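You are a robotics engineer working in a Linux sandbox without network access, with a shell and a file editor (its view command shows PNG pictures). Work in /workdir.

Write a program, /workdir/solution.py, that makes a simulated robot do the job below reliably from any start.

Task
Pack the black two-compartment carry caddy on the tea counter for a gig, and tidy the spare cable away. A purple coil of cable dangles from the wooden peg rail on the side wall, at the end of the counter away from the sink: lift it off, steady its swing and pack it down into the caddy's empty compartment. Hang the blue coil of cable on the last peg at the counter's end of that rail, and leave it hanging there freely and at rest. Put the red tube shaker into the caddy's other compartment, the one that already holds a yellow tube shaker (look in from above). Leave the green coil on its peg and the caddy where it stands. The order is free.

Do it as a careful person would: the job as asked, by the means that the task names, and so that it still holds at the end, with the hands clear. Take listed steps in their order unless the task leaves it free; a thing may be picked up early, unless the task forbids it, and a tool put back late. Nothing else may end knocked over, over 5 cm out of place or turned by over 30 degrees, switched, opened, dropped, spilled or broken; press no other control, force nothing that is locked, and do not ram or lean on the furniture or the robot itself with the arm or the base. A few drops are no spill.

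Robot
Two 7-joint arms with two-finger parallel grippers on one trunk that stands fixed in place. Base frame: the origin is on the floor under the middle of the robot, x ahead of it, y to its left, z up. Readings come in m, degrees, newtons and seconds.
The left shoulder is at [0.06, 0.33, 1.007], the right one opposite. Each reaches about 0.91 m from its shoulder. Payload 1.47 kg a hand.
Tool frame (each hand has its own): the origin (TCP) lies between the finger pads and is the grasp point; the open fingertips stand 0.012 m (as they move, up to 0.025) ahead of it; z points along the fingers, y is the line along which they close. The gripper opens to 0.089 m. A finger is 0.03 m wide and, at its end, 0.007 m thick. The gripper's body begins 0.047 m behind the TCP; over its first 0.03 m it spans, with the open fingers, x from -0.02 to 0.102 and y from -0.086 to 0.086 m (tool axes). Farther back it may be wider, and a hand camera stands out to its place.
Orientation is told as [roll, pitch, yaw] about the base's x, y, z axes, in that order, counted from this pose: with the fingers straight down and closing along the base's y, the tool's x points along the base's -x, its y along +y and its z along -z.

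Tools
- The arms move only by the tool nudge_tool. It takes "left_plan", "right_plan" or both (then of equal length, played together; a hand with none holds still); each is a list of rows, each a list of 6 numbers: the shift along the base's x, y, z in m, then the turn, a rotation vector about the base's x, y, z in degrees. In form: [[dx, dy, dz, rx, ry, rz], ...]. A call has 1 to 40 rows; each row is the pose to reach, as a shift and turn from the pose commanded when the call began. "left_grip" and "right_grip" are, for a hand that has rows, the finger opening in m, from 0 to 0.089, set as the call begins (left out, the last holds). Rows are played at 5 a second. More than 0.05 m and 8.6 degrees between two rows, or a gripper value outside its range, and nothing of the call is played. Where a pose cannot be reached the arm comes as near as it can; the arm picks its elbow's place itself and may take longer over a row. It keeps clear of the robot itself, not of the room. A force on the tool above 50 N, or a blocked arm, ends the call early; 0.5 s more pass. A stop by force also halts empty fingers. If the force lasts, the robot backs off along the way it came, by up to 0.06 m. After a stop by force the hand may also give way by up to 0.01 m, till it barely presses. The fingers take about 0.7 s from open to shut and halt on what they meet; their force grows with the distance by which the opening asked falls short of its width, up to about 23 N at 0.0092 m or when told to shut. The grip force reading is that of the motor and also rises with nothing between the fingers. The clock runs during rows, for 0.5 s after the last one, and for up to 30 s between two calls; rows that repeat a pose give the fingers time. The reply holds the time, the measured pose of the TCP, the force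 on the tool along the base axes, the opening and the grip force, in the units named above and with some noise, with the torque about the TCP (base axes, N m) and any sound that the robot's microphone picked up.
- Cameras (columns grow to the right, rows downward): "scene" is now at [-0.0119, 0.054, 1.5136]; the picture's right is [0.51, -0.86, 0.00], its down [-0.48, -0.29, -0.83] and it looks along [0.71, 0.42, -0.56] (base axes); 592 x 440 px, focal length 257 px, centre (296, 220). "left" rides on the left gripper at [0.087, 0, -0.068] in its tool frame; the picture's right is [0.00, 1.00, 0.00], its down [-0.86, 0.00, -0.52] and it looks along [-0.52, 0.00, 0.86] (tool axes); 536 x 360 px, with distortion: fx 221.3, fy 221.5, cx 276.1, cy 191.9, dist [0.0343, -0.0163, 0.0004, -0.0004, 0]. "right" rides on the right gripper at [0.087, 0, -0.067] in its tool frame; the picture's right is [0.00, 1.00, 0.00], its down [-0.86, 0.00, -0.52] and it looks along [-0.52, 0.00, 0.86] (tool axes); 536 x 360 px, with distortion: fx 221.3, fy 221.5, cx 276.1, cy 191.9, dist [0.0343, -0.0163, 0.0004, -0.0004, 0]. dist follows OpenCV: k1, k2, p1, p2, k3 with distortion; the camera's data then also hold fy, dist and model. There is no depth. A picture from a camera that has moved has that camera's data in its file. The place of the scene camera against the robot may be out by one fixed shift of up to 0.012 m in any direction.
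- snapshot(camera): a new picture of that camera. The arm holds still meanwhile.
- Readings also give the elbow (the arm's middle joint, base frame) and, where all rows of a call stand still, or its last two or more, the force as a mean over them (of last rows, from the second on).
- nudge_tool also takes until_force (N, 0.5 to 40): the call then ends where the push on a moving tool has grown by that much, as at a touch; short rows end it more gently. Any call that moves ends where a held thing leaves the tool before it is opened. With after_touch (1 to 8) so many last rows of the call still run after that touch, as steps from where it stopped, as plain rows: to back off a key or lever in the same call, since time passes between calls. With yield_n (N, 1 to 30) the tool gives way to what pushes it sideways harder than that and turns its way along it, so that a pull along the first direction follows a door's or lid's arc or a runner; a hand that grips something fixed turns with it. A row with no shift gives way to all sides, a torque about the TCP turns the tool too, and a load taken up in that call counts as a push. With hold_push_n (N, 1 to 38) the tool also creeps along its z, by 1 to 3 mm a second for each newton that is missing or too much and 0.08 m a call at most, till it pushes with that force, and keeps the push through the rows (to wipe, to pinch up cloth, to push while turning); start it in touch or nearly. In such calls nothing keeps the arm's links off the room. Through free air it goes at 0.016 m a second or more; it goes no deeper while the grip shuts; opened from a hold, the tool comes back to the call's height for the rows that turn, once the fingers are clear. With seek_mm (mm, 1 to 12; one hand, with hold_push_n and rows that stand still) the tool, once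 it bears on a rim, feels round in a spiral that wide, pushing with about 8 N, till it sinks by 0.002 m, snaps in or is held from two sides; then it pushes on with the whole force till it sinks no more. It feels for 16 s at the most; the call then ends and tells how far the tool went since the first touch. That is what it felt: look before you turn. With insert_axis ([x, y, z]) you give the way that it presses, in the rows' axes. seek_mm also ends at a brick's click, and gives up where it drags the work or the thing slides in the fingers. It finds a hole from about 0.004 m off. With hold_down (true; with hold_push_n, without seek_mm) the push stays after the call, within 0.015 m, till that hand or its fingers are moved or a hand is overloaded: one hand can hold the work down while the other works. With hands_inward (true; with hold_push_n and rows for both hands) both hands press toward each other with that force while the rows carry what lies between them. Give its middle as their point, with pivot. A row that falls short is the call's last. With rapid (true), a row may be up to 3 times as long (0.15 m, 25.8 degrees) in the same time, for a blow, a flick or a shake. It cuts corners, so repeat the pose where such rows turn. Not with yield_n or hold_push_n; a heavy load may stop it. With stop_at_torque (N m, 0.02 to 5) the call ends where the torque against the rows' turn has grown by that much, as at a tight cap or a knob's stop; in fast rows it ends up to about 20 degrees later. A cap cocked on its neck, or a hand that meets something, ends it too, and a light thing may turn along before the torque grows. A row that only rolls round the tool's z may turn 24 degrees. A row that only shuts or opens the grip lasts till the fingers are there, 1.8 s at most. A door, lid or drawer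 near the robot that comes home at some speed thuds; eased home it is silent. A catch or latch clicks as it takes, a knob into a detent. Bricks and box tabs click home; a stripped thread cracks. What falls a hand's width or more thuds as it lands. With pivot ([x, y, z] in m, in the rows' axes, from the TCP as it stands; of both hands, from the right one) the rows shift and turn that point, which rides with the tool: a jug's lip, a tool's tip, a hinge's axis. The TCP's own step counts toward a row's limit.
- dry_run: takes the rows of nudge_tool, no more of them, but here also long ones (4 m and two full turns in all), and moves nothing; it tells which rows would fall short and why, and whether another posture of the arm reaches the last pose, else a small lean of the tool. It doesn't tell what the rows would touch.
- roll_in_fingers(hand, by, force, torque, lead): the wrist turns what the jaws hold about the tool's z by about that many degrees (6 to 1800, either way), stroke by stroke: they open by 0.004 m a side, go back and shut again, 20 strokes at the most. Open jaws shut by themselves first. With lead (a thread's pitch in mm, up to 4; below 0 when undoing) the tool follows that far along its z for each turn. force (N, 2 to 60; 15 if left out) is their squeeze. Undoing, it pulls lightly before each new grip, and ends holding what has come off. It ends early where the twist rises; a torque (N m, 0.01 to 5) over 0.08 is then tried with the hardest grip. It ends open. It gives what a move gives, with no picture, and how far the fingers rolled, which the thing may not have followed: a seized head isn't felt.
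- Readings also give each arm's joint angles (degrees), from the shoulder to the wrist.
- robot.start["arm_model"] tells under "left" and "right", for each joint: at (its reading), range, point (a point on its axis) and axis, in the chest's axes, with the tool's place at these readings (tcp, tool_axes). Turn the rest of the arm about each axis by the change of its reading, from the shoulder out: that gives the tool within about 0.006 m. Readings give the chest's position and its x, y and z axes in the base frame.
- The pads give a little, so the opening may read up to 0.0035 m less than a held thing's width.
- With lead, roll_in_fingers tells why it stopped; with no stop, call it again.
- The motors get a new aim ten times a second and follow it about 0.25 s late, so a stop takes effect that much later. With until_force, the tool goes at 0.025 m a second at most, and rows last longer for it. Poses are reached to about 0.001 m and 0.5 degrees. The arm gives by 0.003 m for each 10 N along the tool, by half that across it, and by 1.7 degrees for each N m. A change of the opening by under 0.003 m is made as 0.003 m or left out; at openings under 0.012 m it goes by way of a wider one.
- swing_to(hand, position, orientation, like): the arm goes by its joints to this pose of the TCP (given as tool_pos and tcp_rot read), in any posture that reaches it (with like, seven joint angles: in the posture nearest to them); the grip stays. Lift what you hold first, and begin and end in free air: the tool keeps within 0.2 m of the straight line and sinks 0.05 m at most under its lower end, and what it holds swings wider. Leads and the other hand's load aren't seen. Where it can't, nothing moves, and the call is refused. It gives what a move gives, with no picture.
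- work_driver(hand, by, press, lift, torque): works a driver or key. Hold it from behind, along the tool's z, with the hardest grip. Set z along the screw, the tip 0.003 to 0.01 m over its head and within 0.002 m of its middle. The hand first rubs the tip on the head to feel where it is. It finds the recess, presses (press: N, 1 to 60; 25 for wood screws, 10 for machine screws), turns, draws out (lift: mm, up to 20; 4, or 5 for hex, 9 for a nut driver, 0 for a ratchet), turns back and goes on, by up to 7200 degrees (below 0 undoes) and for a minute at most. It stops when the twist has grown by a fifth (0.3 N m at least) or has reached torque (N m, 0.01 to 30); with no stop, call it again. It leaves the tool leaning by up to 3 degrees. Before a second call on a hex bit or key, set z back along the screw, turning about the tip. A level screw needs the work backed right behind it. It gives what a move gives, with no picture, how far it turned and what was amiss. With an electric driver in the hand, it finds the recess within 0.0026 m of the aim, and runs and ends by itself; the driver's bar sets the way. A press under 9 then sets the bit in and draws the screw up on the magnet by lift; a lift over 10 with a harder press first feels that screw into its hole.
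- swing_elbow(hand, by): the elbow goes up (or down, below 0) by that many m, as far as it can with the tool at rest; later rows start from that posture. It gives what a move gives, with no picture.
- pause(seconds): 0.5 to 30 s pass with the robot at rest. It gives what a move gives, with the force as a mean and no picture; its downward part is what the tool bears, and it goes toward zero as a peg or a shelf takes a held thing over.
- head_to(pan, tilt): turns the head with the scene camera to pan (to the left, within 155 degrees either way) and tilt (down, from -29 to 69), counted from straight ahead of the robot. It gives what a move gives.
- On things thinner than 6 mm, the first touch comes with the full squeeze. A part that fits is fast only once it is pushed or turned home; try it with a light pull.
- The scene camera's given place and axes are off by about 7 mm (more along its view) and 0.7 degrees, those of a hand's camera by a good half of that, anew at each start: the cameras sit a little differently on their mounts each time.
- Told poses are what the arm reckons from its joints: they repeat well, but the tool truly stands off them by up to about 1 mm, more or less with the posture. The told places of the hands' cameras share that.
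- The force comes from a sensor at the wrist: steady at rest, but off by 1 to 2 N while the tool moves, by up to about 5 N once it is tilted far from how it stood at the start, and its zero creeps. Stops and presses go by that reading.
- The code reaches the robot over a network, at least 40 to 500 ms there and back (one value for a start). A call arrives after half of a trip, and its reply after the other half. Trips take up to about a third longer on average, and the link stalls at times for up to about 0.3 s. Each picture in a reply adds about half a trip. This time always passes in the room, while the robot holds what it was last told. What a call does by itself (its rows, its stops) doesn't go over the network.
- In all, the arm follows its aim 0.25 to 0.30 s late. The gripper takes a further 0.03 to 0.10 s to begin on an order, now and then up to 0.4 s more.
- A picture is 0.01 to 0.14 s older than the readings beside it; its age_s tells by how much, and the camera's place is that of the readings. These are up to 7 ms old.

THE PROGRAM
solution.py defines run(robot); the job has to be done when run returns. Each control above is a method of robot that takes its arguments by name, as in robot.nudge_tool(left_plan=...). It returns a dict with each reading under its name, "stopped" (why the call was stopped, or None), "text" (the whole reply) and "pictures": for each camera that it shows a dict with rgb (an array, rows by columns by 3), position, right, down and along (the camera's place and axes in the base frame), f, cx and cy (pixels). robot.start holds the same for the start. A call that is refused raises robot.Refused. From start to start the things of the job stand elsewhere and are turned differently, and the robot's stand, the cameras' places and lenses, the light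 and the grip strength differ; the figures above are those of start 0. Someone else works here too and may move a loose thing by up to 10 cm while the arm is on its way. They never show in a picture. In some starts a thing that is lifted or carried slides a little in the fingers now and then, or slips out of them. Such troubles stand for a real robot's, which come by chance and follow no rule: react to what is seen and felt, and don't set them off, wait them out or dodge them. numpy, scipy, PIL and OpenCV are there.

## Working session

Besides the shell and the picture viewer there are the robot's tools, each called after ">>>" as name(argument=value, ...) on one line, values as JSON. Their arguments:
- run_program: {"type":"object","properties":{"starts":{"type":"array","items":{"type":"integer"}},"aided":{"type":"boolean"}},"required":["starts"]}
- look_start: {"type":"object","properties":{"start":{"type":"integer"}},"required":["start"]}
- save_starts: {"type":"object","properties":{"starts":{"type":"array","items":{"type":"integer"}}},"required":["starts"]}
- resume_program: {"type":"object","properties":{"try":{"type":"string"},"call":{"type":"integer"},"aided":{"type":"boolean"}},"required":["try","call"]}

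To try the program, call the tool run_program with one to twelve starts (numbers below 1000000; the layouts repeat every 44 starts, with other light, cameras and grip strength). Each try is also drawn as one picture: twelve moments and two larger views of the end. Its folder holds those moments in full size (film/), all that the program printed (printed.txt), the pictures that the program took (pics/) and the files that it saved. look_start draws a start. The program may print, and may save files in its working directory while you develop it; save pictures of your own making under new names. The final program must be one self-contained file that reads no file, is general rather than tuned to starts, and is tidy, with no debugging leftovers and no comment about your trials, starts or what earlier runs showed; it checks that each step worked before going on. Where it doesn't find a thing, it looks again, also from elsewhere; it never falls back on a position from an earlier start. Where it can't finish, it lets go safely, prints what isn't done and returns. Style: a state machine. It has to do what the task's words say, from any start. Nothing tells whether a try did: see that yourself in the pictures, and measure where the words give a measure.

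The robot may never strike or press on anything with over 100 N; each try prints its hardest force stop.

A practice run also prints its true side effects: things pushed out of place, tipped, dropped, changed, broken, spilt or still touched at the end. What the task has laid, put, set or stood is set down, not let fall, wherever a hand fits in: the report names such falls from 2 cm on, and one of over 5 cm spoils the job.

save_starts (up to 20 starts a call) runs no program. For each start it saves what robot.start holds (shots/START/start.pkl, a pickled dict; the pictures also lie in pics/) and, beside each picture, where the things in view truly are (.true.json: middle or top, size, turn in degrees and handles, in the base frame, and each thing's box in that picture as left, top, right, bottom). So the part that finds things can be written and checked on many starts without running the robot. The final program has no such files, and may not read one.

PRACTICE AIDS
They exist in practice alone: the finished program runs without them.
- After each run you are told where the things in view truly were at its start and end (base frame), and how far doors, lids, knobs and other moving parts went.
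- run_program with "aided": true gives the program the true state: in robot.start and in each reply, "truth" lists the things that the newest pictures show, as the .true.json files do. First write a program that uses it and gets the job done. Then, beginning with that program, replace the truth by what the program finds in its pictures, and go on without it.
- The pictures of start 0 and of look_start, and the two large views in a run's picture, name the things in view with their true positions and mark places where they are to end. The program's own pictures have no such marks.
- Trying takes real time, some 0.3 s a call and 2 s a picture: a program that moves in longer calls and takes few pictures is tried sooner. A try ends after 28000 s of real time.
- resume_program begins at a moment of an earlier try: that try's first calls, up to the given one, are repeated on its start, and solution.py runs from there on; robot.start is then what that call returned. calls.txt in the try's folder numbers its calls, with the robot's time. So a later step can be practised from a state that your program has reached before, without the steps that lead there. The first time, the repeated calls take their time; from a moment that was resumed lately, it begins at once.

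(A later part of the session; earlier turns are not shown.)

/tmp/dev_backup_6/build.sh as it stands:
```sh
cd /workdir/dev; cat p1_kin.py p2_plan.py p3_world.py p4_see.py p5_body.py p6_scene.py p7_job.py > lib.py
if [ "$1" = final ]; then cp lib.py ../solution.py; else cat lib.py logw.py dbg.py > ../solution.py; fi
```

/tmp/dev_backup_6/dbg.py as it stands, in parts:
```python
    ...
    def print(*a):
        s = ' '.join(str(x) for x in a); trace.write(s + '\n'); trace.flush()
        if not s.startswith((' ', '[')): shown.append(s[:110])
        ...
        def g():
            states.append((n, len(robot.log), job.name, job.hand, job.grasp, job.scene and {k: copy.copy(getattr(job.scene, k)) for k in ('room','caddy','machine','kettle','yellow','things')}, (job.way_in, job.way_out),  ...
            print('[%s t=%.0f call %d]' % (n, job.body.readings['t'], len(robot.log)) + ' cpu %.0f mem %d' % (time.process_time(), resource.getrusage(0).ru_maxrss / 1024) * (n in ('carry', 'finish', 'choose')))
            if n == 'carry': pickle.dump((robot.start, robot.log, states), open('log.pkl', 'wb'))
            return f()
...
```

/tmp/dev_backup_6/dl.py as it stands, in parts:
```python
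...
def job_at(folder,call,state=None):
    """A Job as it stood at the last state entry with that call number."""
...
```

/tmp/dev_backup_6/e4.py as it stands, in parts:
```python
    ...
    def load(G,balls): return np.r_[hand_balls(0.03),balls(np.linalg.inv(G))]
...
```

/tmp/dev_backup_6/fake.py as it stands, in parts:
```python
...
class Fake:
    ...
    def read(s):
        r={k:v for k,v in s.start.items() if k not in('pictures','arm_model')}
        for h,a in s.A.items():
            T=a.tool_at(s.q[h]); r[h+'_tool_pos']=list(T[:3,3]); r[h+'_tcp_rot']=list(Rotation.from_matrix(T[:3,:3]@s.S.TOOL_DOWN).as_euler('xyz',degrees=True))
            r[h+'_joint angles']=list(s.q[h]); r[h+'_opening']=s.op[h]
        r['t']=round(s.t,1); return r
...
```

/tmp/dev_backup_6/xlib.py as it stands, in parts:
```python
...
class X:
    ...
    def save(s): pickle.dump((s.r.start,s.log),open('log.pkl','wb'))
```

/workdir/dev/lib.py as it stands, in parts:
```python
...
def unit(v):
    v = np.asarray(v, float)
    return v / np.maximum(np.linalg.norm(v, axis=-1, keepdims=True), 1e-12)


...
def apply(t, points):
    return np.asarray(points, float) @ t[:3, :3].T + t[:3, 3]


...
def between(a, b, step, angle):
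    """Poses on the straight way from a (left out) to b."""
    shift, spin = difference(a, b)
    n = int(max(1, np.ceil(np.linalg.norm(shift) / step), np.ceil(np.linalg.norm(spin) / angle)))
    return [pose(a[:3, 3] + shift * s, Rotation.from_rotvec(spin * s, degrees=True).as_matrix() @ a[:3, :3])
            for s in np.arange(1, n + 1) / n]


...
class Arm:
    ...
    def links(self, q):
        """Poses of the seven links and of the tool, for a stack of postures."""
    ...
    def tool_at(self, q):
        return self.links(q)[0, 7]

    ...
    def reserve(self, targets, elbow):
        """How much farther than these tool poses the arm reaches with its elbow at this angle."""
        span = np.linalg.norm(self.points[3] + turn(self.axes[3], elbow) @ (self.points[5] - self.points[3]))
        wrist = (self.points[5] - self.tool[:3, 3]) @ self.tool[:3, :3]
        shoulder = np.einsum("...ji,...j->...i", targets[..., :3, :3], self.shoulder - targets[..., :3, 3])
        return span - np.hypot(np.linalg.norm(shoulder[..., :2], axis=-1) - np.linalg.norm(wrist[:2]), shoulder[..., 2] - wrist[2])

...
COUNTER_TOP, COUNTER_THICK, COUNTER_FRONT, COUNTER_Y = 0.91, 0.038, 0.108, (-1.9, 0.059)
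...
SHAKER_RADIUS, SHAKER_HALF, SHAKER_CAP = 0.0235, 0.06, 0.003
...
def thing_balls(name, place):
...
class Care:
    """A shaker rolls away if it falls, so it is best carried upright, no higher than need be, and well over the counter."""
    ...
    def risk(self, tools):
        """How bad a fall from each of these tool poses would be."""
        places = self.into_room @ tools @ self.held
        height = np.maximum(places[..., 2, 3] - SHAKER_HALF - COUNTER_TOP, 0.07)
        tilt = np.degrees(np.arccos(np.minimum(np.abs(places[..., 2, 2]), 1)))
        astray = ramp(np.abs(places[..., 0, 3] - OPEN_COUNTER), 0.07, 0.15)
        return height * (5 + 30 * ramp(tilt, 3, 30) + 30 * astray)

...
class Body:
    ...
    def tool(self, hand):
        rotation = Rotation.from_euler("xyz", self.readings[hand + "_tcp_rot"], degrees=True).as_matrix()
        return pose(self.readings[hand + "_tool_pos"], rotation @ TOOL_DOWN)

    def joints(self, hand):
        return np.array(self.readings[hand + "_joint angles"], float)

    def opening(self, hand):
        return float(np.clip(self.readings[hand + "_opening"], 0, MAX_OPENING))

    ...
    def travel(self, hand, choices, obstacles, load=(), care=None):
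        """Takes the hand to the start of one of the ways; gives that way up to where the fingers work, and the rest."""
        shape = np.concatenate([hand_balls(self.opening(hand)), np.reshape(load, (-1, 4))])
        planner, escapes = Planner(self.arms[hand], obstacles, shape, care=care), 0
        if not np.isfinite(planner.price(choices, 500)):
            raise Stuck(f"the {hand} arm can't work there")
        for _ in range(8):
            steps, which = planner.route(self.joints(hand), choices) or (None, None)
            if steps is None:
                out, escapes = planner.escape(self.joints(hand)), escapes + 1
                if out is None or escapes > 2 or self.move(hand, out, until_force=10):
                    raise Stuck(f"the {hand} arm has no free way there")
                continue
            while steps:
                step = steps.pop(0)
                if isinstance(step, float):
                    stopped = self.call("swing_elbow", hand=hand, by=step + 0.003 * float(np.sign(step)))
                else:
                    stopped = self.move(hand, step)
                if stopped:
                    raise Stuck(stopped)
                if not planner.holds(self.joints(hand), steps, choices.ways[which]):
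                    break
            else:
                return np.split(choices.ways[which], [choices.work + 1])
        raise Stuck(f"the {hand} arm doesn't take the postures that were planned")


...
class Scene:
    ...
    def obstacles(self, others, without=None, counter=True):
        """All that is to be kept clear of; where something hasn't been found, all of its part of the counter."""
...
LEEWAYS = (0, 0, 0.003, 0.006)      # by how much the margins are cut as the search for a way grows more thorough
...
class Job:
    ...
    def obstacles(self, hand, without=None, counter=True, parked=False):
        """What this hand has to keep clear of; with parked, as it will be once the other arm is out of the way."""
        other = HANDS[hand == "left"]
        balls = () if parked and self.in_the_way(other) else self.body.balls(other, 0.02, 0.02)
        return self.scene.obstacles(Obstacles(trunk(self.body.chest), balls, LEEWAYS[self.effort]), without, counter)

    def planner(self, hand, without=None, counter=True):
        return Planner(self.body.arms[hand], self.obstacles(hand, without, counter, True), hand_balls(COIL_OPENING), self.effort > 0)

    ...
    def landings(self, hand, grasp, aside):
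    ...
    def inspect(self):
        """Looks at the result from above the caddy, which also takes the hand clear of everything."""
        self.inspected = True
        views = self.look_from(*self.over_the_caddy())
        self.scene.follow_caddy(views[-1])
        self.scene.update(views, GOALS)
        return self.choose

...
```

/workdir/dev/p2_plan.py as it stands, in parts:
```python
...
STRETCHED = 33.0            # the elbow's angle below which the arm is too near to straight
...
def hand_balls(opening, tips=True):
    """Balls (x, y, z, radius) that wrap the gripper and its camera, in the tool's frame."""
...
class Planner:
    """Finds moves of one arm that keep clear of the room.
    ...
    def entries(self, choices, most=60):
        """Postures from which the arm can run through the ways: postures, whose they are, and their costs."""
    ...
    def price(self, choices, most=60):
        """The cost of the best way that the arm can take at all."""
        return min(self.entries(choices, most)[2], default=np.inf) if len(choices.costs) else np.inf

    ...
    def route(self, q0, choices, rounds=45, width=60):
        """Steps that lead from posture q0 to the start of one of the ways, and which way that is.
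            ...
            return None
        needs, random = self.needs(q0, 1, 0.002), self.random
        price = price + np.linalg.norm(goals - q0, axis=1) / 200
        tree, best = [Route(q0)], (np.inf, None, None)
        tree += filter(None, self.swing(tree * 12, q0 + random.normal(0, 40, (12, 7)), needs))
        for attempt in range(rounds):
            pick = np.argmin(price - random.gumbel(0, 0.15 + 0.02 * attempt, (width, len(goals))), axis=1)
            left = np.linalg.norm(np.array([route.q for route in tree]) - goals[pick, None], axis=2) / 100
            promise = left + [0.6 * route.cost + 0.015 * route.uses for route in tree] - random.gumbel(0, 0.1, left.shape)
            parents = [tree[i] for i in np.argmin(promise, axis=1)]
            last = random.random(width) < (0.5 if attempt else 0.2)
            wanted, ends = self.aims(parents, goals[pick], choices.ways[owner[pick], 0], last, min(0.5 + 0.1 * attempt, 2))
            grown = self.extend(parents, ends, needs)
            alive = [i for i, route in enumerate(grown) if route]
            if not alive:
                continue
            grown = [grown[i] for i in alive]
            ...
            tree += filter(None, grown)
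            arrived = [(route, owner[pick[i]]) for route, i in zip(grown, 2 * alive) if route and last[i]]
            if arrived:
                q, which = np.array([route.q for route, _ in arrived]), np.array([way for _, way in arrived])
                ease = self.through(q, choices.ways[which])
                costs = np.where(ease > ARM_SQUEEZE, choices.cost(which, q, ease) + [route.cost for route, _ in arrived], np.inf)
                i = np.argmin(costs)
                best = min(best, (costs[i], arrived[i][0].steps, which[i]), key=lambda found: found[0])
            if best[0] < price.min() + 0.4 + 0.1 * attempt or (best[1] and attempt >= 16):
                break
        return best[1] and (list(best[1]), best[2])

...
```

```bash
cd /workdir/dev; cat > f5.py <<'E'
from dl import *
import glob
# replays the logged shaker carries offline, with and without care
def route_of(J,careful):
    h=J.hand; arm=J.body.arms[h]; J.holding=True; J.scene.things['red']=None
    for J.effort in range(len(LEEWAYS)):
        ch=J.landings(h,J.grasp,J.aside)
        if J.planner(h,'red').price(ch,500)<3+3*J.effort: break
    care=Care(J.scene.room,J.grasp)
    P=Planner(arm,J.obstacles(h,'red'),np.concatenate([hand_balls(J.body.opening(h)),thing_balls('red',np.linalg.inv(J.grasp))]),care=care if careful else None)
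    t=time.time(); r=P.route(J.body.joints(h),ch); t=time.time()-t; J.effort=0
    if not r: return None
    T=[J.body.tool(h)]
    for s in r[0]:
        if not isinstance(s,float): T+=between(T[-1],s,0.01,2)
    T=np.array(T); pl=care.into_room@T@care.held; tilt=np.degrees(np.arccos(np.minimum(abs(pl[:,2,2]),1)))
    return np.array([len(T)/100,care.risk(T).sum()/100,tilt.max(),np.mean(tilt>12),pl[:,2,3].max()-0.97,pl[:,0,3].min(),pl[:,0,3].max(),ch.costs[r[1]],t])
A=[];B=[]
np.set_printoptions(precision=2,suppress=True,linewidth=200)
for f in sys.argv[1:]:
    try: st,log,states=pickle.load(open(f+'/log.pkl','rb'))
    except Exception: continue
    for S in states:
        if S[0]=='carry' and S[2]=='red':
            J=job_at(f,S[1],'carry')[0]
            a,b=route_of(J,0),route_of(J,1); print(f[-12:],J.aside,a,b,flush=True)
            if a is not None and b is not None: A.append(a);B.append(b)
print(np.mean(A,0),np.mean(B,0))
E
(timeout 570 python f5.py ../runs/023_* > /tmp/a.txt 2>&1 &); timeout 560 python f5.py ../runs/022_* ../runs/021_* > /tmp/b.txt 2>&1; cat /tmp/a.txt /tmp/b.txt
```

```text
023_start220 None [ 0.79  2.66 29.08  0.81  0.16  0.28  0.37  1.1   2.7 ] [ 0.71  0.62 12.    0.    0.15  0.25  0.37  1.43  7.29]
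023_start221 None [ 1.38  7.92 89.45  0.93  0.24  0.23  0.35  0.64  2.87] [ 1.3   6.24 59.14  0.8   0.21  0.23  0.35  0.82  7.11]
023_start222 None [ 0.49  0.8  18.    0.18  0.19  0.29  0.36  1.91  4.19] [ 0.39  0.42 12.    0.03  0.15  0.3   0.36  1.79  6.64]
023_start223 None [ 0.97  5.35 35.65  0.87  0.25  0.26  0.36  0.48  1.89] [ 0.99  4.25 33.68  0.89  0.17  0.26  0.36  0.36  9.09]
023_start224 right [0.3  0.23 0.23 0.   0.07 0.18 0.41 0.03 1.25] [0.3  0.23 0.23 0.   0.07 0.18 0.41 0.03 2.29]
023_start224 None [ 0.58  2.8  29.65  0.74  0.27  0.18  0.31  0.05  3.32] None
023_start225 right [0.24 0.12 0.27 0.   0.07 0.18 0.37 0.45 1.2 ] [0.24 0.12 0.27 0.   0.07 0.18 0.37 0.45 1.51]
023_start225 None [ 0.43  2.04 17.41  0.7   0.23  0.15  0.17  0.31  4.27] [ 0.36  0.46 12.    0.03  0.16  0.17  0.21  0.41  9.59]
023_start226 None [ 0.49  0.7  10.6   0.    0.21  0.26  0.37  1.55  3.62] [0.4  0.36 0.19 0.   0.16 0.3  0.37 1.55 5.97]
023_start226 right [ 0.49  1.02 90.    0.86  0.07  0.18  0.29  0.    1.81] [ 0.63  1.08 90.    0.68  0.07  0.18  0.29  0.    5.97]
023_start226 None [ 0.44  1.09 19.62  0.84  0.15  0.18  0.3   1.79  2.96] [ 0.42  0.47 12.    0.02  0.15  0.18  0.3   1.79  5.6 ]
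023_start227 None [ 0.66  2.84 29.67  0.64  0.27  0.21  0.37  0.4   4.42] [ 0.78  1.07 18.    0.18  0.16  0.2   0.37  0.68  9.36]
023_start228 left [0.24 0.11 0.21 0.   0.07 0.23 0.36 0.   1.37] [0.24 0.11 0.21 0.   0.07 0.23 0.36 0.   1.6 ]
023_start228 None [ 0.83  3.86 89.81  0.84  0.2   0.16  0.3   2.84  2.94] [ 0.99  2.33 89.81  0.64  0.16  0.16  0.3   2.84 11.76]
023_start230 left [0.35 0.17 0.44 0.   0.11 0.18 0.33 0.02 1.31] [0.35 0.17 0.44 0.   0.11 0.18 0.33 0.02 1.25]
023_start230 None [ 1.23  4.29 43.82  0.85  0.15  0.18  0.3   1.79  2.34] [ 1.36  2.46 31.26  0.48  0.15  0.18  0.3   1.79  9.7 ]
023_start231 None [ 0.61  3.12 27.32  0.74  0.35  0.28  0.36  1.79  4.05] [ 0.37  0.4  12.    0.03  0.15  0.29  0.36  1.79  7.27]
[ 0.62  2.27 31.35  0.52  0.18  0.21  0.34  0.94  2.7 ] [ 0.61  1.3  23.95  0.24  0.13  0.22  0.34  0.98  6.38]
022_start149 None [ 1.55 10.92 89.17  0.94  0.33  0.21  0.29  0.47  2.69] [ 1.49  9.22 86.44  0.93  0.27  0.2   0.29  0.46  6.98]
022_start149 None [ 1.51 14.35 89.92  0.94  0.35  0.14  0.27  0.29  2.75] [ 1.44 10.21 88.96  0.94  0.32  0.19  0.27  0.41 14.76]
022_start176 None [ 0.69  1.4  18.    0.54  0.15  0.27  0.37  1.1   2.37] [ 0.57  0.69 12.    0.    0.15  0.28  0.37  1.43  6.49]
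022_start178 None [ 0.37  0.59 12.    0.03  0.17  0.29  0.35  1.79  2.47] [ 0.37  0.36 12.    0.03  0.15  0.27  0.35  1.79  5.59]
022_start178 left [0.1  0.04 0.09 0.   0.07 0.28 0.32 0.   0.68] [0.1  0.04 0.09 0.   0.07 0.28 0.32 0.   0.63]
022_start178 None [ 0.24  0.41 12.    0.04  0.15  0.28  0.28  1.98  2.63] [ 0.24  0.24 12.    0.    0.15  0.27  0.28  1.98  7.06]
022_start186 left [0.17 0.08 0.09 0.   0.11 0.18 0.33 0.   1.48] [0.17 0.08 0.09 0.   0.11 0.18 0.33 0.   1.43]
022_start186 None [ 0.32  0.76 21.16  0.62  0.16  0.17  0.3   1.91  3.2 ] [ 0.33  0.35 12.    0.03  0.15  0.17  0.3   1.79  6.14]
022_start189 None [ 1.07  4.62 38.32  0.87  0.17  0.3   0.41  0.34  2.7 ] [ 1.09  4.85 51.32  0.88  0.17  0.3   0.41  0.34 12.29]
022_start191 None [ 0.41  0.79 12.    0.02  0.24  0.27  0.35  1.79  3.23] [ 0.35  0.36 12.    0.    0.15  0.29  0.35  1.79  5.52]
022_start194 None [ 0.72  3.45 28.64  0.83  0.24  0.3   0.4   0.61  2.54] [ 1.12  1.5  18.    0.16  0.15  0.3   0.4   0.84  8.83]
022_start195 None [ 0.74  1.91 21.18  0.68  0.17  0.22  0.38  0.64  3.71] [ 0.62  0.66 12.    0.    0.16  0.27  0.38  0.57 10.24]
022_start195 right [ 0.68  1.9  89.67  0.88  0.07  0.2   0.45  0.    1.54] [ 0.68  1.9  89.67  0.88  0.07  0.2   0.45  0.   11.32]
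022_start195 right [ 0.55  1.05 89.92  0.76  0.07  0.18  0.35  0.    8.03] [ 0.57  1.05 89.92  0.74  0.07  0.2   0.35  0.   12.94]
022_start195 None [ 0.36  0.42 10.23  0.    0.18  0.2   0.28  0.05  3.14] None
022_start197 left [0.23 0.2  0.53 0.   0.07 0.23 0.42 0.03 1.37] [0.22 0.18 0.53 0.   0.07 0.23 0.42 0.   2.52]
022_start197 None [ 0.77  3.56 89.86  0.99  0.16  0.14  0.34  3.02  2.25] [ 1.19  2.27 89.86  0.47  0.16  0.14  0.34  3.08 10.08]
022_start198 right [0.28 0.21 0.33 0.   0.07 0.18 0.41 0.   1.34] [0.28 0.21 0.33 0.   0.07 0.18 0.41 0.   1.92]
022_start198 None [ 0.88  3.28 39.28  0.85  0.2   0.19  0.32  0.31  2.84] [ 0.83  4.79 34.19  0.86  0.3   0.19  0.33  0.59  8.65]
022_start199 None [ 0.59  1.16 12.    0.02  0.15  0.32  0.38  0.8   3.12] [0.61 0.55 0.12 0.   0.15 0.31 0.38 1.09 7.3 ]
022_start200 right [0.25 0.18 0.3  0.   0.07 0.18 0.41 0.   1.49] [0.25 0.18 0.3  0.   0.07 0.18 0.41 0.   2.16]
022_start200 None [ 1.04  5.44 40.76  0.86  0.26  0.18  0.31  0.3   2.76] [ 0.96  4.93 40.76  0.84  0.26  0.18  0.31  0.31  9.32]
021_start133 None [ 1.53 12.26 90.    0.95  0.3   0.25  0.36  0.68  4.19] [ 1.32  6.25 62.33  0.94  0.18  0.24  0.36  1.03  7.53]
021_start136 right [0.28 0.19 0.19 0.   0.07 0.18 0.4  0.04 1.16] [0.28 0.19 0.19 0.   0.07 0.18 0.4  0.04 1.55]
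021_start136 None [ 0.57  1.91 41.39  0.68  0.17  0.19  0.31  0.05  4.9 ] [ 0.43  1.32 22.39  0.77  0.21  0.19  0.31  0.32  8.34]
021_start137 None [ 1.68 13.31 81.87  0.88  0.33  0.17  0.39  0.66  3.93] [0.59 0.68 0.17 0.   0.15 0.17 0.39 1.26 9.1 ]
021_start138 right [0.8  0.4  0.43 0.   0.07 0.18 0.37 0.   1.44] [0.5  0.25 0.43 0.   0.07 0.18 0.37 0.3  1.53]
021_start138 None [ 0.34  0.81 17.54  0.62  0.2   0.18  0.3   1.94  2.42] [ 0.32  0.3  12.    0.03  0.15  0.18  0.3   1.94  6.07]
021_start140 left [0.28 0.13 0.13 0.   0.07 0.23 0.36 0.   1.32] [0.28 0.13 0.13 0.   0.07 0.23 0.36 0.   1.35]
021_start140 None [ 0.46  1.02 18.    0.83  0.15  0.23  0.31  1.79  3.7 ] [ 0.4   0.45 12.    0.03  0.16  0.23  0.31  1.79  6.19]
021_start144 left [ 0.9   7.45 41.55  0.72  0.4   0.18  0.4   0.13  7.1 ] None
021_start146 left [0.31 0.16 0.1  0.   0.1  0.23 0.36 0.   1.72] [0.24 0.13 0.1  0.   0.1  0.23 0.36 0.   2.83]
021_start146 None [ 0.5   1.01 12.    0.02  0.18  0.23  0.3   1.79  2.75] [ 0.48  0.49 12.    0.    0.15  0.23  0.3   1.79  6.09]
021_start149 None [ 1.47  8.38 67.45  0.92  0.29  0.21  0.27  0.29  2.69] [ 1.64 10.17 90.    0.89  0.28  0.19  0.28  0.28 14.96]
021_start160 None [ 0.89  3.24 27.13  0.88  0.17  0.25  0.39  0.4   4.21] [ 0.87  1.19 12.    0.    0.15  0.26  0.39  0.58  8.12]
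021_start163 None [ 0.87  2.4  25.83  0.51  0.18  0.28  0.38  0.07  3.35] [0.88 0.78 0.2  0.   0.16 0.28 0.38 0.05 7.06]
[ 0.68  2.99 31.98  0.47  0.17  0.22  0.35  0.68  2.73] [ 0.64  1.97 26.07  0.28  0.15  0.22  0.35  0.76  6.85]
```

```bash
cd /workdir/dev; cat > f6.py <<'E'
from dl import *
np.set_printoptions(precision=2,suppress=True,linewidth=200)
for f in sys.argv[1:]:
    f='../runs/'+f; st,log,states=pickle.load(open(f+'/log.pkl','rb'))
    for S in states:
        if S[0]=='carry' and S[2]=='red' and not S[7]:
            J=job_at(f,S[1],'carry')[0]; h=J.hand; J.holding=True; Ri=np.linalg.inv(J.scene.room); g=J.grasp
            ch=J.landings(h,g,None); P=J.planner(h,'red'); q,own,c=P.entries(ch,500); q0=J.body.joints(h)
            T=Ri@J.body.tool(h)
            print(f,h,'tilt %.0f'%np.degrees(np.arccos(abs(g[2,2]))),'cam up' if (Ri@J.body.tool(h))[2,0]>0 else 'cam down','shoulder',apply(Ri,J.body.arms[h].shoulder)[:2],'tool',T[:3,3],'x',T[:3,0],'z',T[:3,2]); print('   q0',np.round(q0))
            d=np.linalg.norm(q-q0,axis=1)
            for i in list(np.argsort(c+d/200)[:2])+list(np.argsort(d)[:2]):
                T=Ri@ch.ways[own[i],0]; print('     ',np.round(q[i]),'cost %.2f d %.0f'%(c[i],d[i]),T[:3,3],'x',T[:3,0],'z',T[:3,2])
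E
python f6.py 023_start221 023_start223 023_start224 022_start149 022_start189 022_start198 022_start200 021_start133 023_start230
```

```text
../runs/023_start221 right tilt 45 cam down shoulder [-0.19 -0.69] tool [ 0.35 -0.08  1.1 ] x [-0.65 -0.27 -0.71] z [ 0.65  0.28 -0.7 ]
   q0 [  29.   56.  -53.   45.   26.   50. -158.]
      [-32.  35. -10.  48.  53. 124.  48.] cost 0.67 d 234 [ 0.27 -0.43  1.17] x [ 0.68 -0.16 -0.72] z [-0.53  0.57 -0.63]
      [-53.  36.  32.  50.  32. 115.  56.] cost 0.64 d 253 [ 0.27 -0.43  1.17] x [ 0.68 -0.16 -0.72] z [-0.53  0.57 -0.63]
      [ -1.  23. -52.  66.  51. 118.  32.] cost 1.52 d 209 [ 0.26 -0.47  1.17] x [ 0.82 -0.26 -0.51] z [-0.34  0.5  -0.8 ]
      [ -3.  26. -52.  63.  53. 120.  32.] cost 1.96 d 210 [ 0.26 -0.47  1.17] x [ 0.82 -0.26 -0.51] z [-0.34  0.49 -0.8 ]
../runs/023_start223 right tilt 30 cam down shoulder [-0.2  -0.69] tool [ 0.36 -0.25  1.08] x [-0.84  0.22 -0.5 ] z [ 0.48 -0.14 -0.87]
   q0 [  16.   42.  -28.   50.   -7.   74. -123.]
      [-10.  27. -40.  53.  33. 121.  24.] cost 0.37 d 162 [ 0.27 -0.52  1.16] x [ 0.91 -0.23 -0.35] z [-0.3   0.22 -0.93]
      [  1.  37. -71.  51.  51. 129.  16.] cost 0.37 d 167 [ 0.27 -0.52  1.16] x [ 0.91 -0.23 -0.35] z [-0.3   0.22 -0.93]
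      [ 23.  31. -81.  66.  32. 114. -16.] cost 1.46 d 133 [ 0.26 -0.54  1.15] x [ 0.96  0.22 -0.14] z [-0.14  0.   -0.99]
      [  7.  37. -64.  47.  22. 125.  -8.] cost 1.37 d 134 [ 0.27 -0.53  1.16] x [ 0.96  0.14 -0.26] z [-0.22 -0.22 -0.95]
../runs/023_start224 right tilt 11 cam down shoulder [-0.15 -0.64] tool [ 0.18 -0.16  1.07] x [ 0.7  -0.69 -0.18] z [-0.12  0.13 -0.98]
   q0 [ 50.  37. -70.  71.  44.  95.  78.]
      [ 15.  30. -67.  57.  36. 117.  40.] cost 0.05 d 59 [ 0.31 -0.42  1.17] x [ 0.84 -0.52 -0.18] z [-0.16  0.1  -0.98]
      [ 14.  25. -61.  60.  30. 114.  40.] cost 0.09 d 60 [ 0.31 -0.44  1.17] x [ 0.84 -0.52 -0.18] z [-0.16  0.1  -0.98]
      [ 45.  24. -87.  77.  36.  98.  40.] cost 0.53 d 45 [ 0.31 -0.39  1.17] x [ 0.86 -0.5  -0.08] z [ 0.02  0.2  -0.98]
      [ 46.  17. -85.  80.  27.  94.  40.] cost 0.50 d 49 [ 0.31 -0.43  1.17] x [ 0.86 -0.51 -0.07] z [ 0.03  0.18 -0.98]
../runs/022_start149 right tilt 30 cam down shoulder [-0.36 -0.79] tool [ 0.21 -0.29  1.07] x [-0.86 -0.11 -0.5 ] z [ 0.49  0.07 -0.87]
   q0 [  58.   44.  -26.   50.    2.   64. -145.]
      [ 36.  34. -52.  61.  61.  90.  80.] cost 0.29 d 237 [ 0.27 -0.59  1.15] x [ 0.12 -0.83 -0.54] z [ 0.16  0.55 -0.82]
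      [ 13.  33. -14.  53.  41.  84.  88.] cost 0.29 d 242 [ 0.29 -0.59  1.15] x [ 0.12 -0.83 -0.54] z [ 0.16  0.55 -0.82]
      [ 35.  25. -43.  73.  56.  74.  72.] cost 0.67 d 227 [ 0.28 -0.6   1.14] x [ 0.21 -0.81 -0.55] z [ 0.29  0.59 -0.75]
      [ 38.  20. -41.  80.  52.  71.  72.] cost 0.66 d 227 [ 0.26 -0.6   1.14] x [ 0.21 -0.81 -0.55] z [ 0.29  0.59 -0.75]
../runs/022_start149 right tilt 30 cam down shoulder [-0.36 -0.79] tool [ 0.19 -0.31  1.07] x [-0.86 -0.   -0.51] z [ 0.51 -0.   -0.86]
   q0 [  62.   41.  -28.   56.   -3.   64. -136.]
      [ 36.  34. -52.  61.  61.  90.  80.] cost 0.29 d 229 [ 0.27 -0.59  1.15] x [ 0.12 -0.83 -0.54] z [ 0.16  0.55 -0.82]
      [ 13.  33. -14.  53.  41.  84.  88.] cost 0.29 d 235 [ 0.29 -0.59  1.15] x [ 0.12 -0.83 -0.54] z [ 0.16  0.55 -0.82]
      [ 38.  20. -41.  80.  52.  71.  72.] cost 0.66 d 219 [ 0.26 -0.6   1.14] x [ 0.21 -0.81 -0.55] z [ 0.29  0.59 -0.75]
      [ 35.  25. -43.  73.  56.  74.  72.] cost 0.67 d 220 [ 0.28 -0.6   1.14] x [ 0.21 -0.81 -0.55] z [ 0.29  0.59 -0.75]
../runs/022_start189 right tilt 30 cam down shoulder [-0.14 -0.65] tool [ 0.41 -0.15  1.08] x [-0.86 -0.11 -0.49] z [ 0.49  0.06 -0.87]
   q0 [  15.   44.  -26.   48.    0.   67. -143.]
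      [  0.  25. -48.  59.  35. 120.  24.] cost 0.41 d 182 [ 0.3  -0.45  1.16] x [ 0.91 -0.2  -0.35] z [-0.31  0.21 -0.93]
      [ 10.  36. -77.  56.  52. 128.  16.] cost 0.41 d 186 [ 0.3  -0.45  1.16] x [ 0.91 -0.2  -0.35] z [-0.31  0.21 -0.93]
      [ -5.  25. -42.  56.  28. 123.  -8.] cost 1.55 d 153 [ 0.3  -0.48  1.16] x [ 0.9   0.32 -0.3 ] z [-0.35  0.13 -0.93]
      [ -8.  28. -40.  52.  29. 125.  -8.] cost 1.88 d 154 [ 0.31 -0.48  1.16] x [ 0.9   0.32 -0.3 ] z [-0.35  0.13 -0.93]
../runs/022_start198 right tilt 10 cam down shoulder [-0.19 -0.64] tool [ 0.19 -0.18  1.07] x [-0.7   0.7  -0.17] z [ 0.12 -0.12 -0.99]
   q0 [ 31.  32. -35.  62.   8.  91. -90.]
      [ 16.  24. -60.  68.  25.  97.   8.] cost 0.39 d 105 [ 0.32 -0.45  1.15] x [ 1.   -0.02  0.02] z [ 0.02  0.08 -1.  ]
      [ 23.  36. -83.  66.  41. 104.   0.] cost 0.39 d 108 [ 0.32 -0.45  1.15] x [ 1.   -0.02  0.02] z [ 0.02  0.08 -1.  ]
      [ 18.  23. -62.  69.  22.  97.  -8.] cost 0.63 d 90 [ 0.32 -0.47  1.15] x [0.97 0.23 0.03] z [ 0.03  0.03 -1.  ]
      [ -3.  16. -29.  70.   9.  94.   0.] cost 0.63 d 98 [ 0.32 -0.47  1.15] x [0.97 0.23 0.03] z [ 0.03  0.03 -1.  ]
../runs/022_start200 right tilt 10 cam down shoulder [-0.19 -0.69] tool [ 0.18 -0.18  1.07] x [-0.95  0.26 -0.17] z [ 0.17 -0.04 -0.98]
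   q0 [  29.   34.  -28.   57.    7.   88. -114.]
      [  7.  22. -40.  64.  19.  96.  16.] cost 0.36 d 134 [ 0.31 -0.44  1.15] x [1.   0.01 0.01] z [ 0.01  0.09 -1.  ]
      [ 24.  45. -93.  61.  55. 111.   0.] cost 0.36 d 142 [ 0.31 -0.44  1.15] x [1.   0.01 0.01] z [ 0.01  0.09 -1.  ]
      [  9.  21. -42.  66.  16.  96.   0.] cost 0.56 d 119 [ 0.31 -0.47  1.15] x [0.96 0.27 0.03] z [ 0.02  0.04 -1.  ]
      [ 30.  25. -65.  70.  14.  92.   0.] cost 0.68 d 121 [ 0.31 -0.46  1.14] x [0.96 0.26 0.1 ] z [ 0.13 -0.13 -0.98]
../runs/021_start133 right tilt 45 cam down shoulder [-0.2  -0.69] tool [ 0.36 -0.07  1.09] x [-0.61 -0.35 -0.71] z [ 0.61  0.35 -0.71]
   q0 [  17.   54.  -30.   39.   11.   48. -161.]
      [-48.  39.  27.  44.  33. 118.  56.] cost 0.84 d 246 [ 0.27 -0.43  1.17] x [ 0.69 -0.14 -0.71] z [-0.54  0.55 -0.63]
      [-37.  36.  -2.  45.  49. 125.  48.] cost 0.92 d 235 [ 0.27 -0.45  1.17] x [ 0.69 -0.15 -0.7 ] z [-0.53  0.55 -0.64]
      [ -9.  22. -41.  64.  47. 118.  32.] cost 2.04 d 214 [ 0.26 -0.48  1.17] x [ 0.83 -0.26 -0.5 ] z [-0.34  0.48 -0.81]
      [ -3.  26. -50.  63.  52. 120.  32.] cost 2.80 d 215 [ 0.26 -0.46  1.17] x [ 0.82 -0.25 -0.51] z [-0.35  0.48 -0.8 ]
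../runs/023_start230 left tilt 20 cam down shoulder [-0.41 -0.18] tool [ 0.18 -0.12  1.09] x [ 0.13 -0.93 -0.34] z [-0.04  0.34 -0.94]
   q0 [-13.  29.  25.  60. -31.  98. -75.]
      [ 26.  31. -25.  56.  24.  66. 152.] cost 1.79 d 245 [ 0.29 -0.34  1.17] x [-0.72  0.46 -0.52] z [ 0.48 -0.22 -0.85]
      [ 41.  39. -58.  54.  48.  73. 144.] cost 1.80 d 255 [ 0.29 -0.34  1.17] x [-0.72  0.46 -0.52] z [ 0.48 -0.22 -0.85]
      [ -10.   29.   49.   66.  -53.   72. -128.] cost 4.17 d 68 [ 0.26 -0.35  1.17] x [-0.77 -0.17 -0.61] z [ 0.58  0.21 -0.79]
      [  -8.   28.   38.   63.  -33.   68. -136.] cost 4.05 d 69 [ 0.26 -0.34  1.17] x [-0.82 -0.26 -0.51] z [ 0.51  0.04 -0.86]
```

```bash
cd /workdir/dev; cat > f7.py <<'E'
from dl import *
import glob
# caches the logged shaker carries
C=[]
for f in sorted(glob.glob('../runs/02[0-3]_*')):
    try: st,log,states=pickle.load(open(f+'/log.pkl','rb'))
    except Exception: continue
    for S in states:
        if S[0]=='carry' and S[2]=='red':
            J=job_at(f,S[1],'carry')[0]
            h=J.hand; arm=J.body.arms[h]; J.holding=True; J.scene.things['red']=None
            for J.effort in range(len(LEEWAYS)):
                ch=J.landings(h,J.grasp,J.aside)
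                if J.planner(h,'red').price(ch,500)<3+3*J.effort: break
            if J.aside and abs((J.body.tool(h)@np.linalg.inv(J.grasp))[2,2])>0.9 and '144' not in f: continue
            C.append((f[-12:],J.aside,arm,J.obstacles(h,'red'),np.concatenate([hand_balls(J.body.opening(h)),thing_balls('red',np.linalg.inv(J.grasp))]),J.scene.room,J.grasp,J.body.joints(h),ch))
pickle.dump(C,open('/tmp/carries.pkl','wb')); print(len(C))
E
python f7.py
cat > f8.py <<'E'
from dl import *
from multiprocessing import Pool
np.set_printoptions(precision=2,suppress=True,linewidth=200)
C=pickle.load(open('/tmp/carries.pkl','rb'))
def one(c):
    name,aside,arm,ob,hand,room,grasp,q0,ch=c; care=Care(room,grasp)
    P=Planner(arm,ob,hand,care=care if sys.argv[1]!='0' else None)
    t=time.process_time(); r=P.route(q0,ch); t=time.process_time()-t
    if not r: return np.full(10,np.nan)
    T=[arm.tool_at(q0)]
    for s in r[0]:
        if not isinstance(s,float): T+=between(T[-1],s,0.01,2)
    T=np.array(T); pl=care.into_room@T@care.held; tilt=np.degrees(np.arccos(np.minimum(abs(pl[:,2,2]),1)))
    return np.array([len(T)/100,care.risk(T).sum()/100,tilt.max(),np.mean(tilt>12),pl[:,2,3].max()-0.97,pl[:,0,3].min(),pl[:,0,3].max(),ch.costs[r[1]],len(r[0]),t])
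with Pool(2) as p: A=np.array(p.map(one,C,1))
np.save('/tmp/f8_%s.npy'%sys.argv[1],A)
print('none',[C[i][0] for i in np.flatnonzero(np.isnan(A[:,0]))],np.nanmean(A,0)); print(np.round(A[:,1],1))
E
export OMP_NUM_THREADS=1 OPENBLAS_NUM_THREADS=1; python f8.py 0
```

```text
64
none [] [ 0.72  3.33 42.2   0.65  0.21  0.22  0.34  0.99  2.81  2.99]
[ 8.9  0.   0.8  1.   4.   1.2  0.7  1.9  0.9  5.9  4.   0.3  5.5  4.7  0.6  9.   2.5  3.6  1.9  0.6  1.   1.2  5.   1.8 12.3  1.9 13.3  0.8  1.   7.4  1.   8.4  3.2  2.4 10.9 14.3  1.4  0.6  0.4
  0.8  4.6  0.8  3.4  1.9  1.9  1.1  0.4  3.6  3.3  1.2  5.4  2.7  7.9  0.8  5.3  2.8  2.   0.7  1.   1.1  2.8  3.9  4.3  3.1]
```

```bash
cd /workdir/dev; cat > f9.py <<'E'
import os,sys,json
from dl import *
V=json.loads(sys.argv[2])
def aims(self, routes, goals, starts, last, spread):
    q, n = np.array([route.q for route in routes]), len(routes)
    share, scale = self.random.uniform(0.2, 0.7, (n, 1)), spread * self.random.random((n, 1))
    wanted = q + (goals - q) * share + scale * self.random.normal(0, 25, q.shape)
    here, ends = self.arm.links(q)[:, 7, :3, 3], self.arm.links(wanted)[:, 7]
    line = here + (starts[:, :3, 3] - here) * share
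    if V.get('indep'): line = here + (starts[:, :3, 3] - here) * self.random.uniform(0, 0.8, (n, 1))
    ends[:, :3, 3] = (line + self.random.random((n, 1)) ** 2 * (ends[:, :3, 3] - line) + scale * self.random.normal(0.04 * Z, 0.1, line.shape))
    if self.care:
        c=self.care; careful = self.random.random(n) < V['p']-V.get('fade',0)*(spread-0.5)/1.5
        places, low = ends @ c.held, COUNTER_TOP + SHAKER_HALF + 0.07
        axes = places[:, :3, 2] * np.sign(places[:, 2:3, 2])
        part=np.minimum(self.random.uniform(*V['part'],(n,1)),1)
        spins = Rotation.from_rotvec(part*unit(np.cross(axes, Z)) * np.arccos(np.minimum(axes[:, 2:], 1)))
        places[:, :3, :3] = spins.as_matrix() @ places[:, :3, :3]
        places[:, 2, 3] = low + self.random.random(n) * ((starts @ c.held)[:, 2, 3] + V['top'] - low)
        new=places @ c.grasp
        if V.get('reach'):
            for k in range(3):
                short=np.maximum(0.008-self.arm.reserve(new,STRETCHED+5),0)
                new[:,:3,3]+=short[:,None]*unit((self.arm.shoulder-new[:,:3,3])*[1,1,0])*1.15
        ends[careful]=new[careful]
    return np.where(last[:, None], goals, wanted), np.where(last[:, None, None], starts, ends)
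Planner.aims=aims
import inspect,textwrap
src=textwrap.dedent(inspect.getsource(Planner.route)).replace('0.6 * route.cost','%f * route.cost'%V.get('w',0.6)).replace('attempt >= 16','attempt >= %d'%V.get('n',16))
ns=dict(lib.__dict__); exec(src,ns); Planner.route=ns['route']
exec(open('f8.py').read())
E
export OMP_NUM_THREADS=1 OPENBLAS_NUM_THREADS=1
python f9.py 1 '{"p":0.7,"part":[1,1],"top":0.02}'; python f9.py 2 '{"p":0.8,"fade":0.5,"part":[0.7,1.4],"top":0.04,"reach":1,"w":0.35}'
```

```text
none ['021_start144', '022_start149'] [ 0.68  1.85 35.01  0.39  0.16  0.22  0.34  1.18  3.19  8.16]
[3.4 0.  0.4 0.3 2.5 1.7 0.3 1.9 0.3 3.7 1.8 0.2 2.2 0.6 0.3 5.8 1.2 3.  0.8 0.4 1.  0.3 1.2 0.8 6.8 1.  4.3 0.3 0.4 nan 0.6 8.5 3.4 0.8 7.4 nan 0.6 0.4 0.2 0.4 6.1 0.3 2.1 0.8 1.9 1.1 1.2 2.  3.1
 0.5 4.6 0.6 7.9 0.4 4.2 2.4 0.6 0.3 1.1 0.4 1.1 1.9 0.5 0.3]
none ['021_start144'] [ 0.68  1.97 33.5   0.35  0.17  0.22  0.34  1.08  2.98  8.56]
[3.3 0.  0.4 0.4 2.1 0.8 0.4 1.9 0.3 2.2 6.1 0.2 2.2 0.8 0.3 6.1 1.1 3.  0.3 0.4 1.  0.3 1.2 0.7 7.  1.4 6.7 0.3 0.3 nan 0.5 9.  3.3 0.9 7.  5.7 0.7 0.4 0.2 0.3 2.5 0.3 3.5 0.8 1.9 1.1 0.5 2.  4.9
 0.6 4.7 0.5 6.9 0.4 4.2 2.  0.6 0.3 1.1 0.4 0.8 2.  2.2 0.3]
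```

```bash
cd /workdir/dev; export OMP_NUM_THREADS=1 OPENBLAS_NUM_THREADS=1
python f9.py 3 '{"p":0.8,"fade":0.3,"part":[0.7,1.4],"top":0.04,"reach":1,"w":0.35,"indep":1}';  python - <<'E'
import pickle,numpy as np,sys
from dl import *
C=pickle.load(open('/tmp/carries.pkl','rb')); A=np.load('/tmp/f8_3.npy')
for c,a in zip(C,A):
    if not a[1]<1.9:
        name,aside,arm,ob,hand,room,grasp,q0,ch=c
        print(name,aside,arm.name,'tilt %.0f'%np.degrees(np.arccos(abs(grasp[2,2]))),np.round(a,2))
E
```

```text
none ['021_start144'] [ 0.7   1.93 34.76  0.37  0.17  0.22  0.34  1.07  3.17  8.13]
[3.  0.  0.4 0.4 2.2 0.8 0.3 1.9 0.3 5.5 2.9 0.2 2.6 0.6 0.3 5.7 1.1 6.  2.5 0.3 1.  0.3 1.2 1.4 7.5 1.1 3.7 0.3 0.4 nan 0.4 9.9 2.5 1.1 9.5 6.3 0.6 0.4 0.3 0.3 1.6 0.3 1.8 0.7 1.9 1.1 2.1 2.3 2.9
 0.6 2.7 0.6 3.5 0.4 4.3 2.3 0.4 0.3 1.  0.4 0.8 2.3 1.8 0.4]
s/020_start1 None right tilt 10 [ 0.97  3.01 37.8   0.76  0.16  0.17  0.28  0.37  3.   10.34]
s/020_start1 None right tilt 31 [ 0.75  2.22 89.92  0.64  0.16  0.27  0.43  0.74  3.   12.13]
s/020_start3 None right tilt 30 [ 1.09  5.45 58.93  0.89  0.22  0.26  0.35  0.69  3.   10.21]
s/020_start3 None right tilt 20 [ 0.54  2.87 89.9   1.    0.21  0.24  0.34  0.44  3.    9.08]
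/020_start34 None left tilt 20 [ 0.81  2.55 89.71  0.81  0.16  0.27  0.34  3.29  3.    9.71]
/020_start39 None right tilt 45 [ 1.31  5.72 73.74  0.7   0.2   0.25  0.38  1.04  4.    8.27]
/020_start39 None right tilt 10 [ 1.21  5.95 61.87  0.91  0.2   0.18  0.28  0.42  3.    8.86]
s/020_start4 None right tilt 10 [ 0.52  2.48 28.98  0.79  0.28  0.19  0.34  0.45  3.   16.17]
021_start133 None right tilt 45 [ 1.37  7.54 72.11  0.82  0.3   0.2   0.36  1.09  3.   10.54]
021_start137 None left tilt 45 [ 1.96  3.73 49.48  0.43  0.18  0.16  0.39  0.79  8.   12.01]
021_start144 left right tilt 54 [nan nan nan nan nan nan nan nan nan nan]
021_start149 None right tilt 30 [ 1.55  9.86 89.97  0.88  0.29  0.19  0.28  0.36  3.    7.87]
021_start160 None right tilt 31 [ 0.85  2.55 19.01  0.86  0.17  0.26  0.39  0.4   3.    9.9 ]
022_start149 None right tilt 30 [ 1.51  9.45 69.42  0.93  0.24  0.21  0.32  0.29  3.    9.32]
022_start149 None right tilt 30 [ 1.42  6.3  18.    0.11  0.19 -0.04  0.25  0.56  6.    5.75]
022_start195 None right tilt 10 [ 0.54  2.14 32.03  0.72  0.21  0.2   0.28  0.5   4.    7.26]
022_start197 None left tilt 20 [ 0.87  2.33 89.87  0.57  0.16  0.14  0.34  3.02  5.   13.53]
022_start198 None right tilt 10 [ 0.8   2.88 24.88  0.62  0.23  0.16  0.32  0.31  3.   11.04]
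022_start200 None right tilt 10 [ 1.11  2.71 29.96  0.5   0.19  0.18  0.31  0.3   3.    8.35]
023_start221 None right tilt 45 [ 1.22  3.45 29.79  0.58  0.18  0.26  0.35  0.82  7.    9.54]
023_start223 None right tilt 30 [ 1.02  4.26 46.54  0.75  0.2   0.21  0.36  0.56  3.    8.67]
023_start224 None right tilt 11 [ 0.55  2.26 39.1   0.76  0.21  0.18  0.32  0.34  5.   12.08]
023_start228 None left tilt 20 [ 0.95  2.3  89.8   0.72  0.17  0.16  0.3   2.84  6.   12.01]
```

```bash
cd /workdir/dev; python - <<'E'
p=open('p5_body.py').read()
old='''            if steps is None:
                out, escapes'''
new='''            if steps is None and planner.care:
                planner.care = None
                continue
            if steps is None:
                out, escapes'''
assert old in p; p=p.replace(old,new); open('p5_body.py','w').write(p)
E
sh build.sh; python -m pyflakes lib.py 2>&1 | head; python - <<'E'
import ast,re
src=open('lib.py').read(); t=ast.parse(src)
names=[]
for n in ast.walk(t):
    if isinstance(n,(ast.FunctionDef,ast.ClassDef)): names.append(n.name)
    if isinstance(n,ast.Name) and isinstance(n.ctx,ast.Store): names.append(n.id)
    if isinstance(n,ast.Attribute) and isinstance(n.ctx,ast.Store): names.append(n.attr)
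    if isinstance(n,ast.arg): names.append(n.arg)
for n in sorted(set(names)):
    if len(re.findall(r'\b'+n+r'\b',src))<2: print('once',n)
for f in ast.walk(t):
    if isinstance(f,ast.FunctionDef):
        st={n.id for n in ast.walk(f) if isinstance(n,ast.Name) and isinstance(n.ctx,ast.Store)}|{a.arg for a in f.args.args}
        ld={n.id for n in ast.walk(f) if isinstance(n,ast.Name) and isinstance(n.ctx,ast.Load)}
        if st-ld-{'_','self'}: print(f.name,st-ld)
L=src.split('\n'); print(len(L)); import collections
print(collections.Counter(min(len(l)//10*10,150) for l in L if len(l)>100))
for i,l in enumerate(L):
    if len(l)>130: print(i+1,len(l),l.strip()[:70])
E
```

```text
python3.13: No module named pyflakes
2136
Counter({100: 115, 110: 113, 120: 56, 130: 11, 140: 4})
137 131 return span - np.hypot(np.linalg.norm(shoulder[..., :2], axis=-1) - np
204 131 [5, -0.03, 0.016, 0.636, 0.051], [5, -0.093, 0, 0.634, 0.049], [5, -0.
683 134 return place[2, 3] - (COIL_RADIUS * tilted + COIL_HALF_THICK if name i
822 135 ways = np.stack([moved(tools, 0.15 * Z), moved(tools, 0.03 * Z), tools
843 133 for rise, share in ((COUNTER_TOP + CADDY_HEIGHT + SHAKER_HALF + 0.028 
990 147 maps["cap"] = np.minimum(np.minimum(maps["plain"], maps["dark"] + 0.5)
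1039 131 return np.where(z > 0.02, fx * x / depth + cx, np.float32(-9)), fy * y
1221 140 change = climb(lambda p: support(views, shape, varied(about, p) @ rest
1229 132 values = np.concatenate([support(views, shape, part, 0.6 * reach) for 
1449 131 caddy = [] if self.caddy is None else caddy_boxes(self.caddy) + [box(s
1491 140 found = refine(self.prepare([view]), self.shapes["rough_caddy"], self.
1509 132 rests = [(self.on_counter(0.02, own=pose(COIL_HALF_THICK * Z, frame(-Z
1586 138 costs = (tightness(obstacles.gap(carried(places, balls), balls[:, 3]),
1596 147 spots = np.array([[x, y, z] for x in (0.055, 0.065, 0.073, 0.08) for y
1669 133 return Planner(self.body.arms[hand], self.obstacles(hand, without, cou
```

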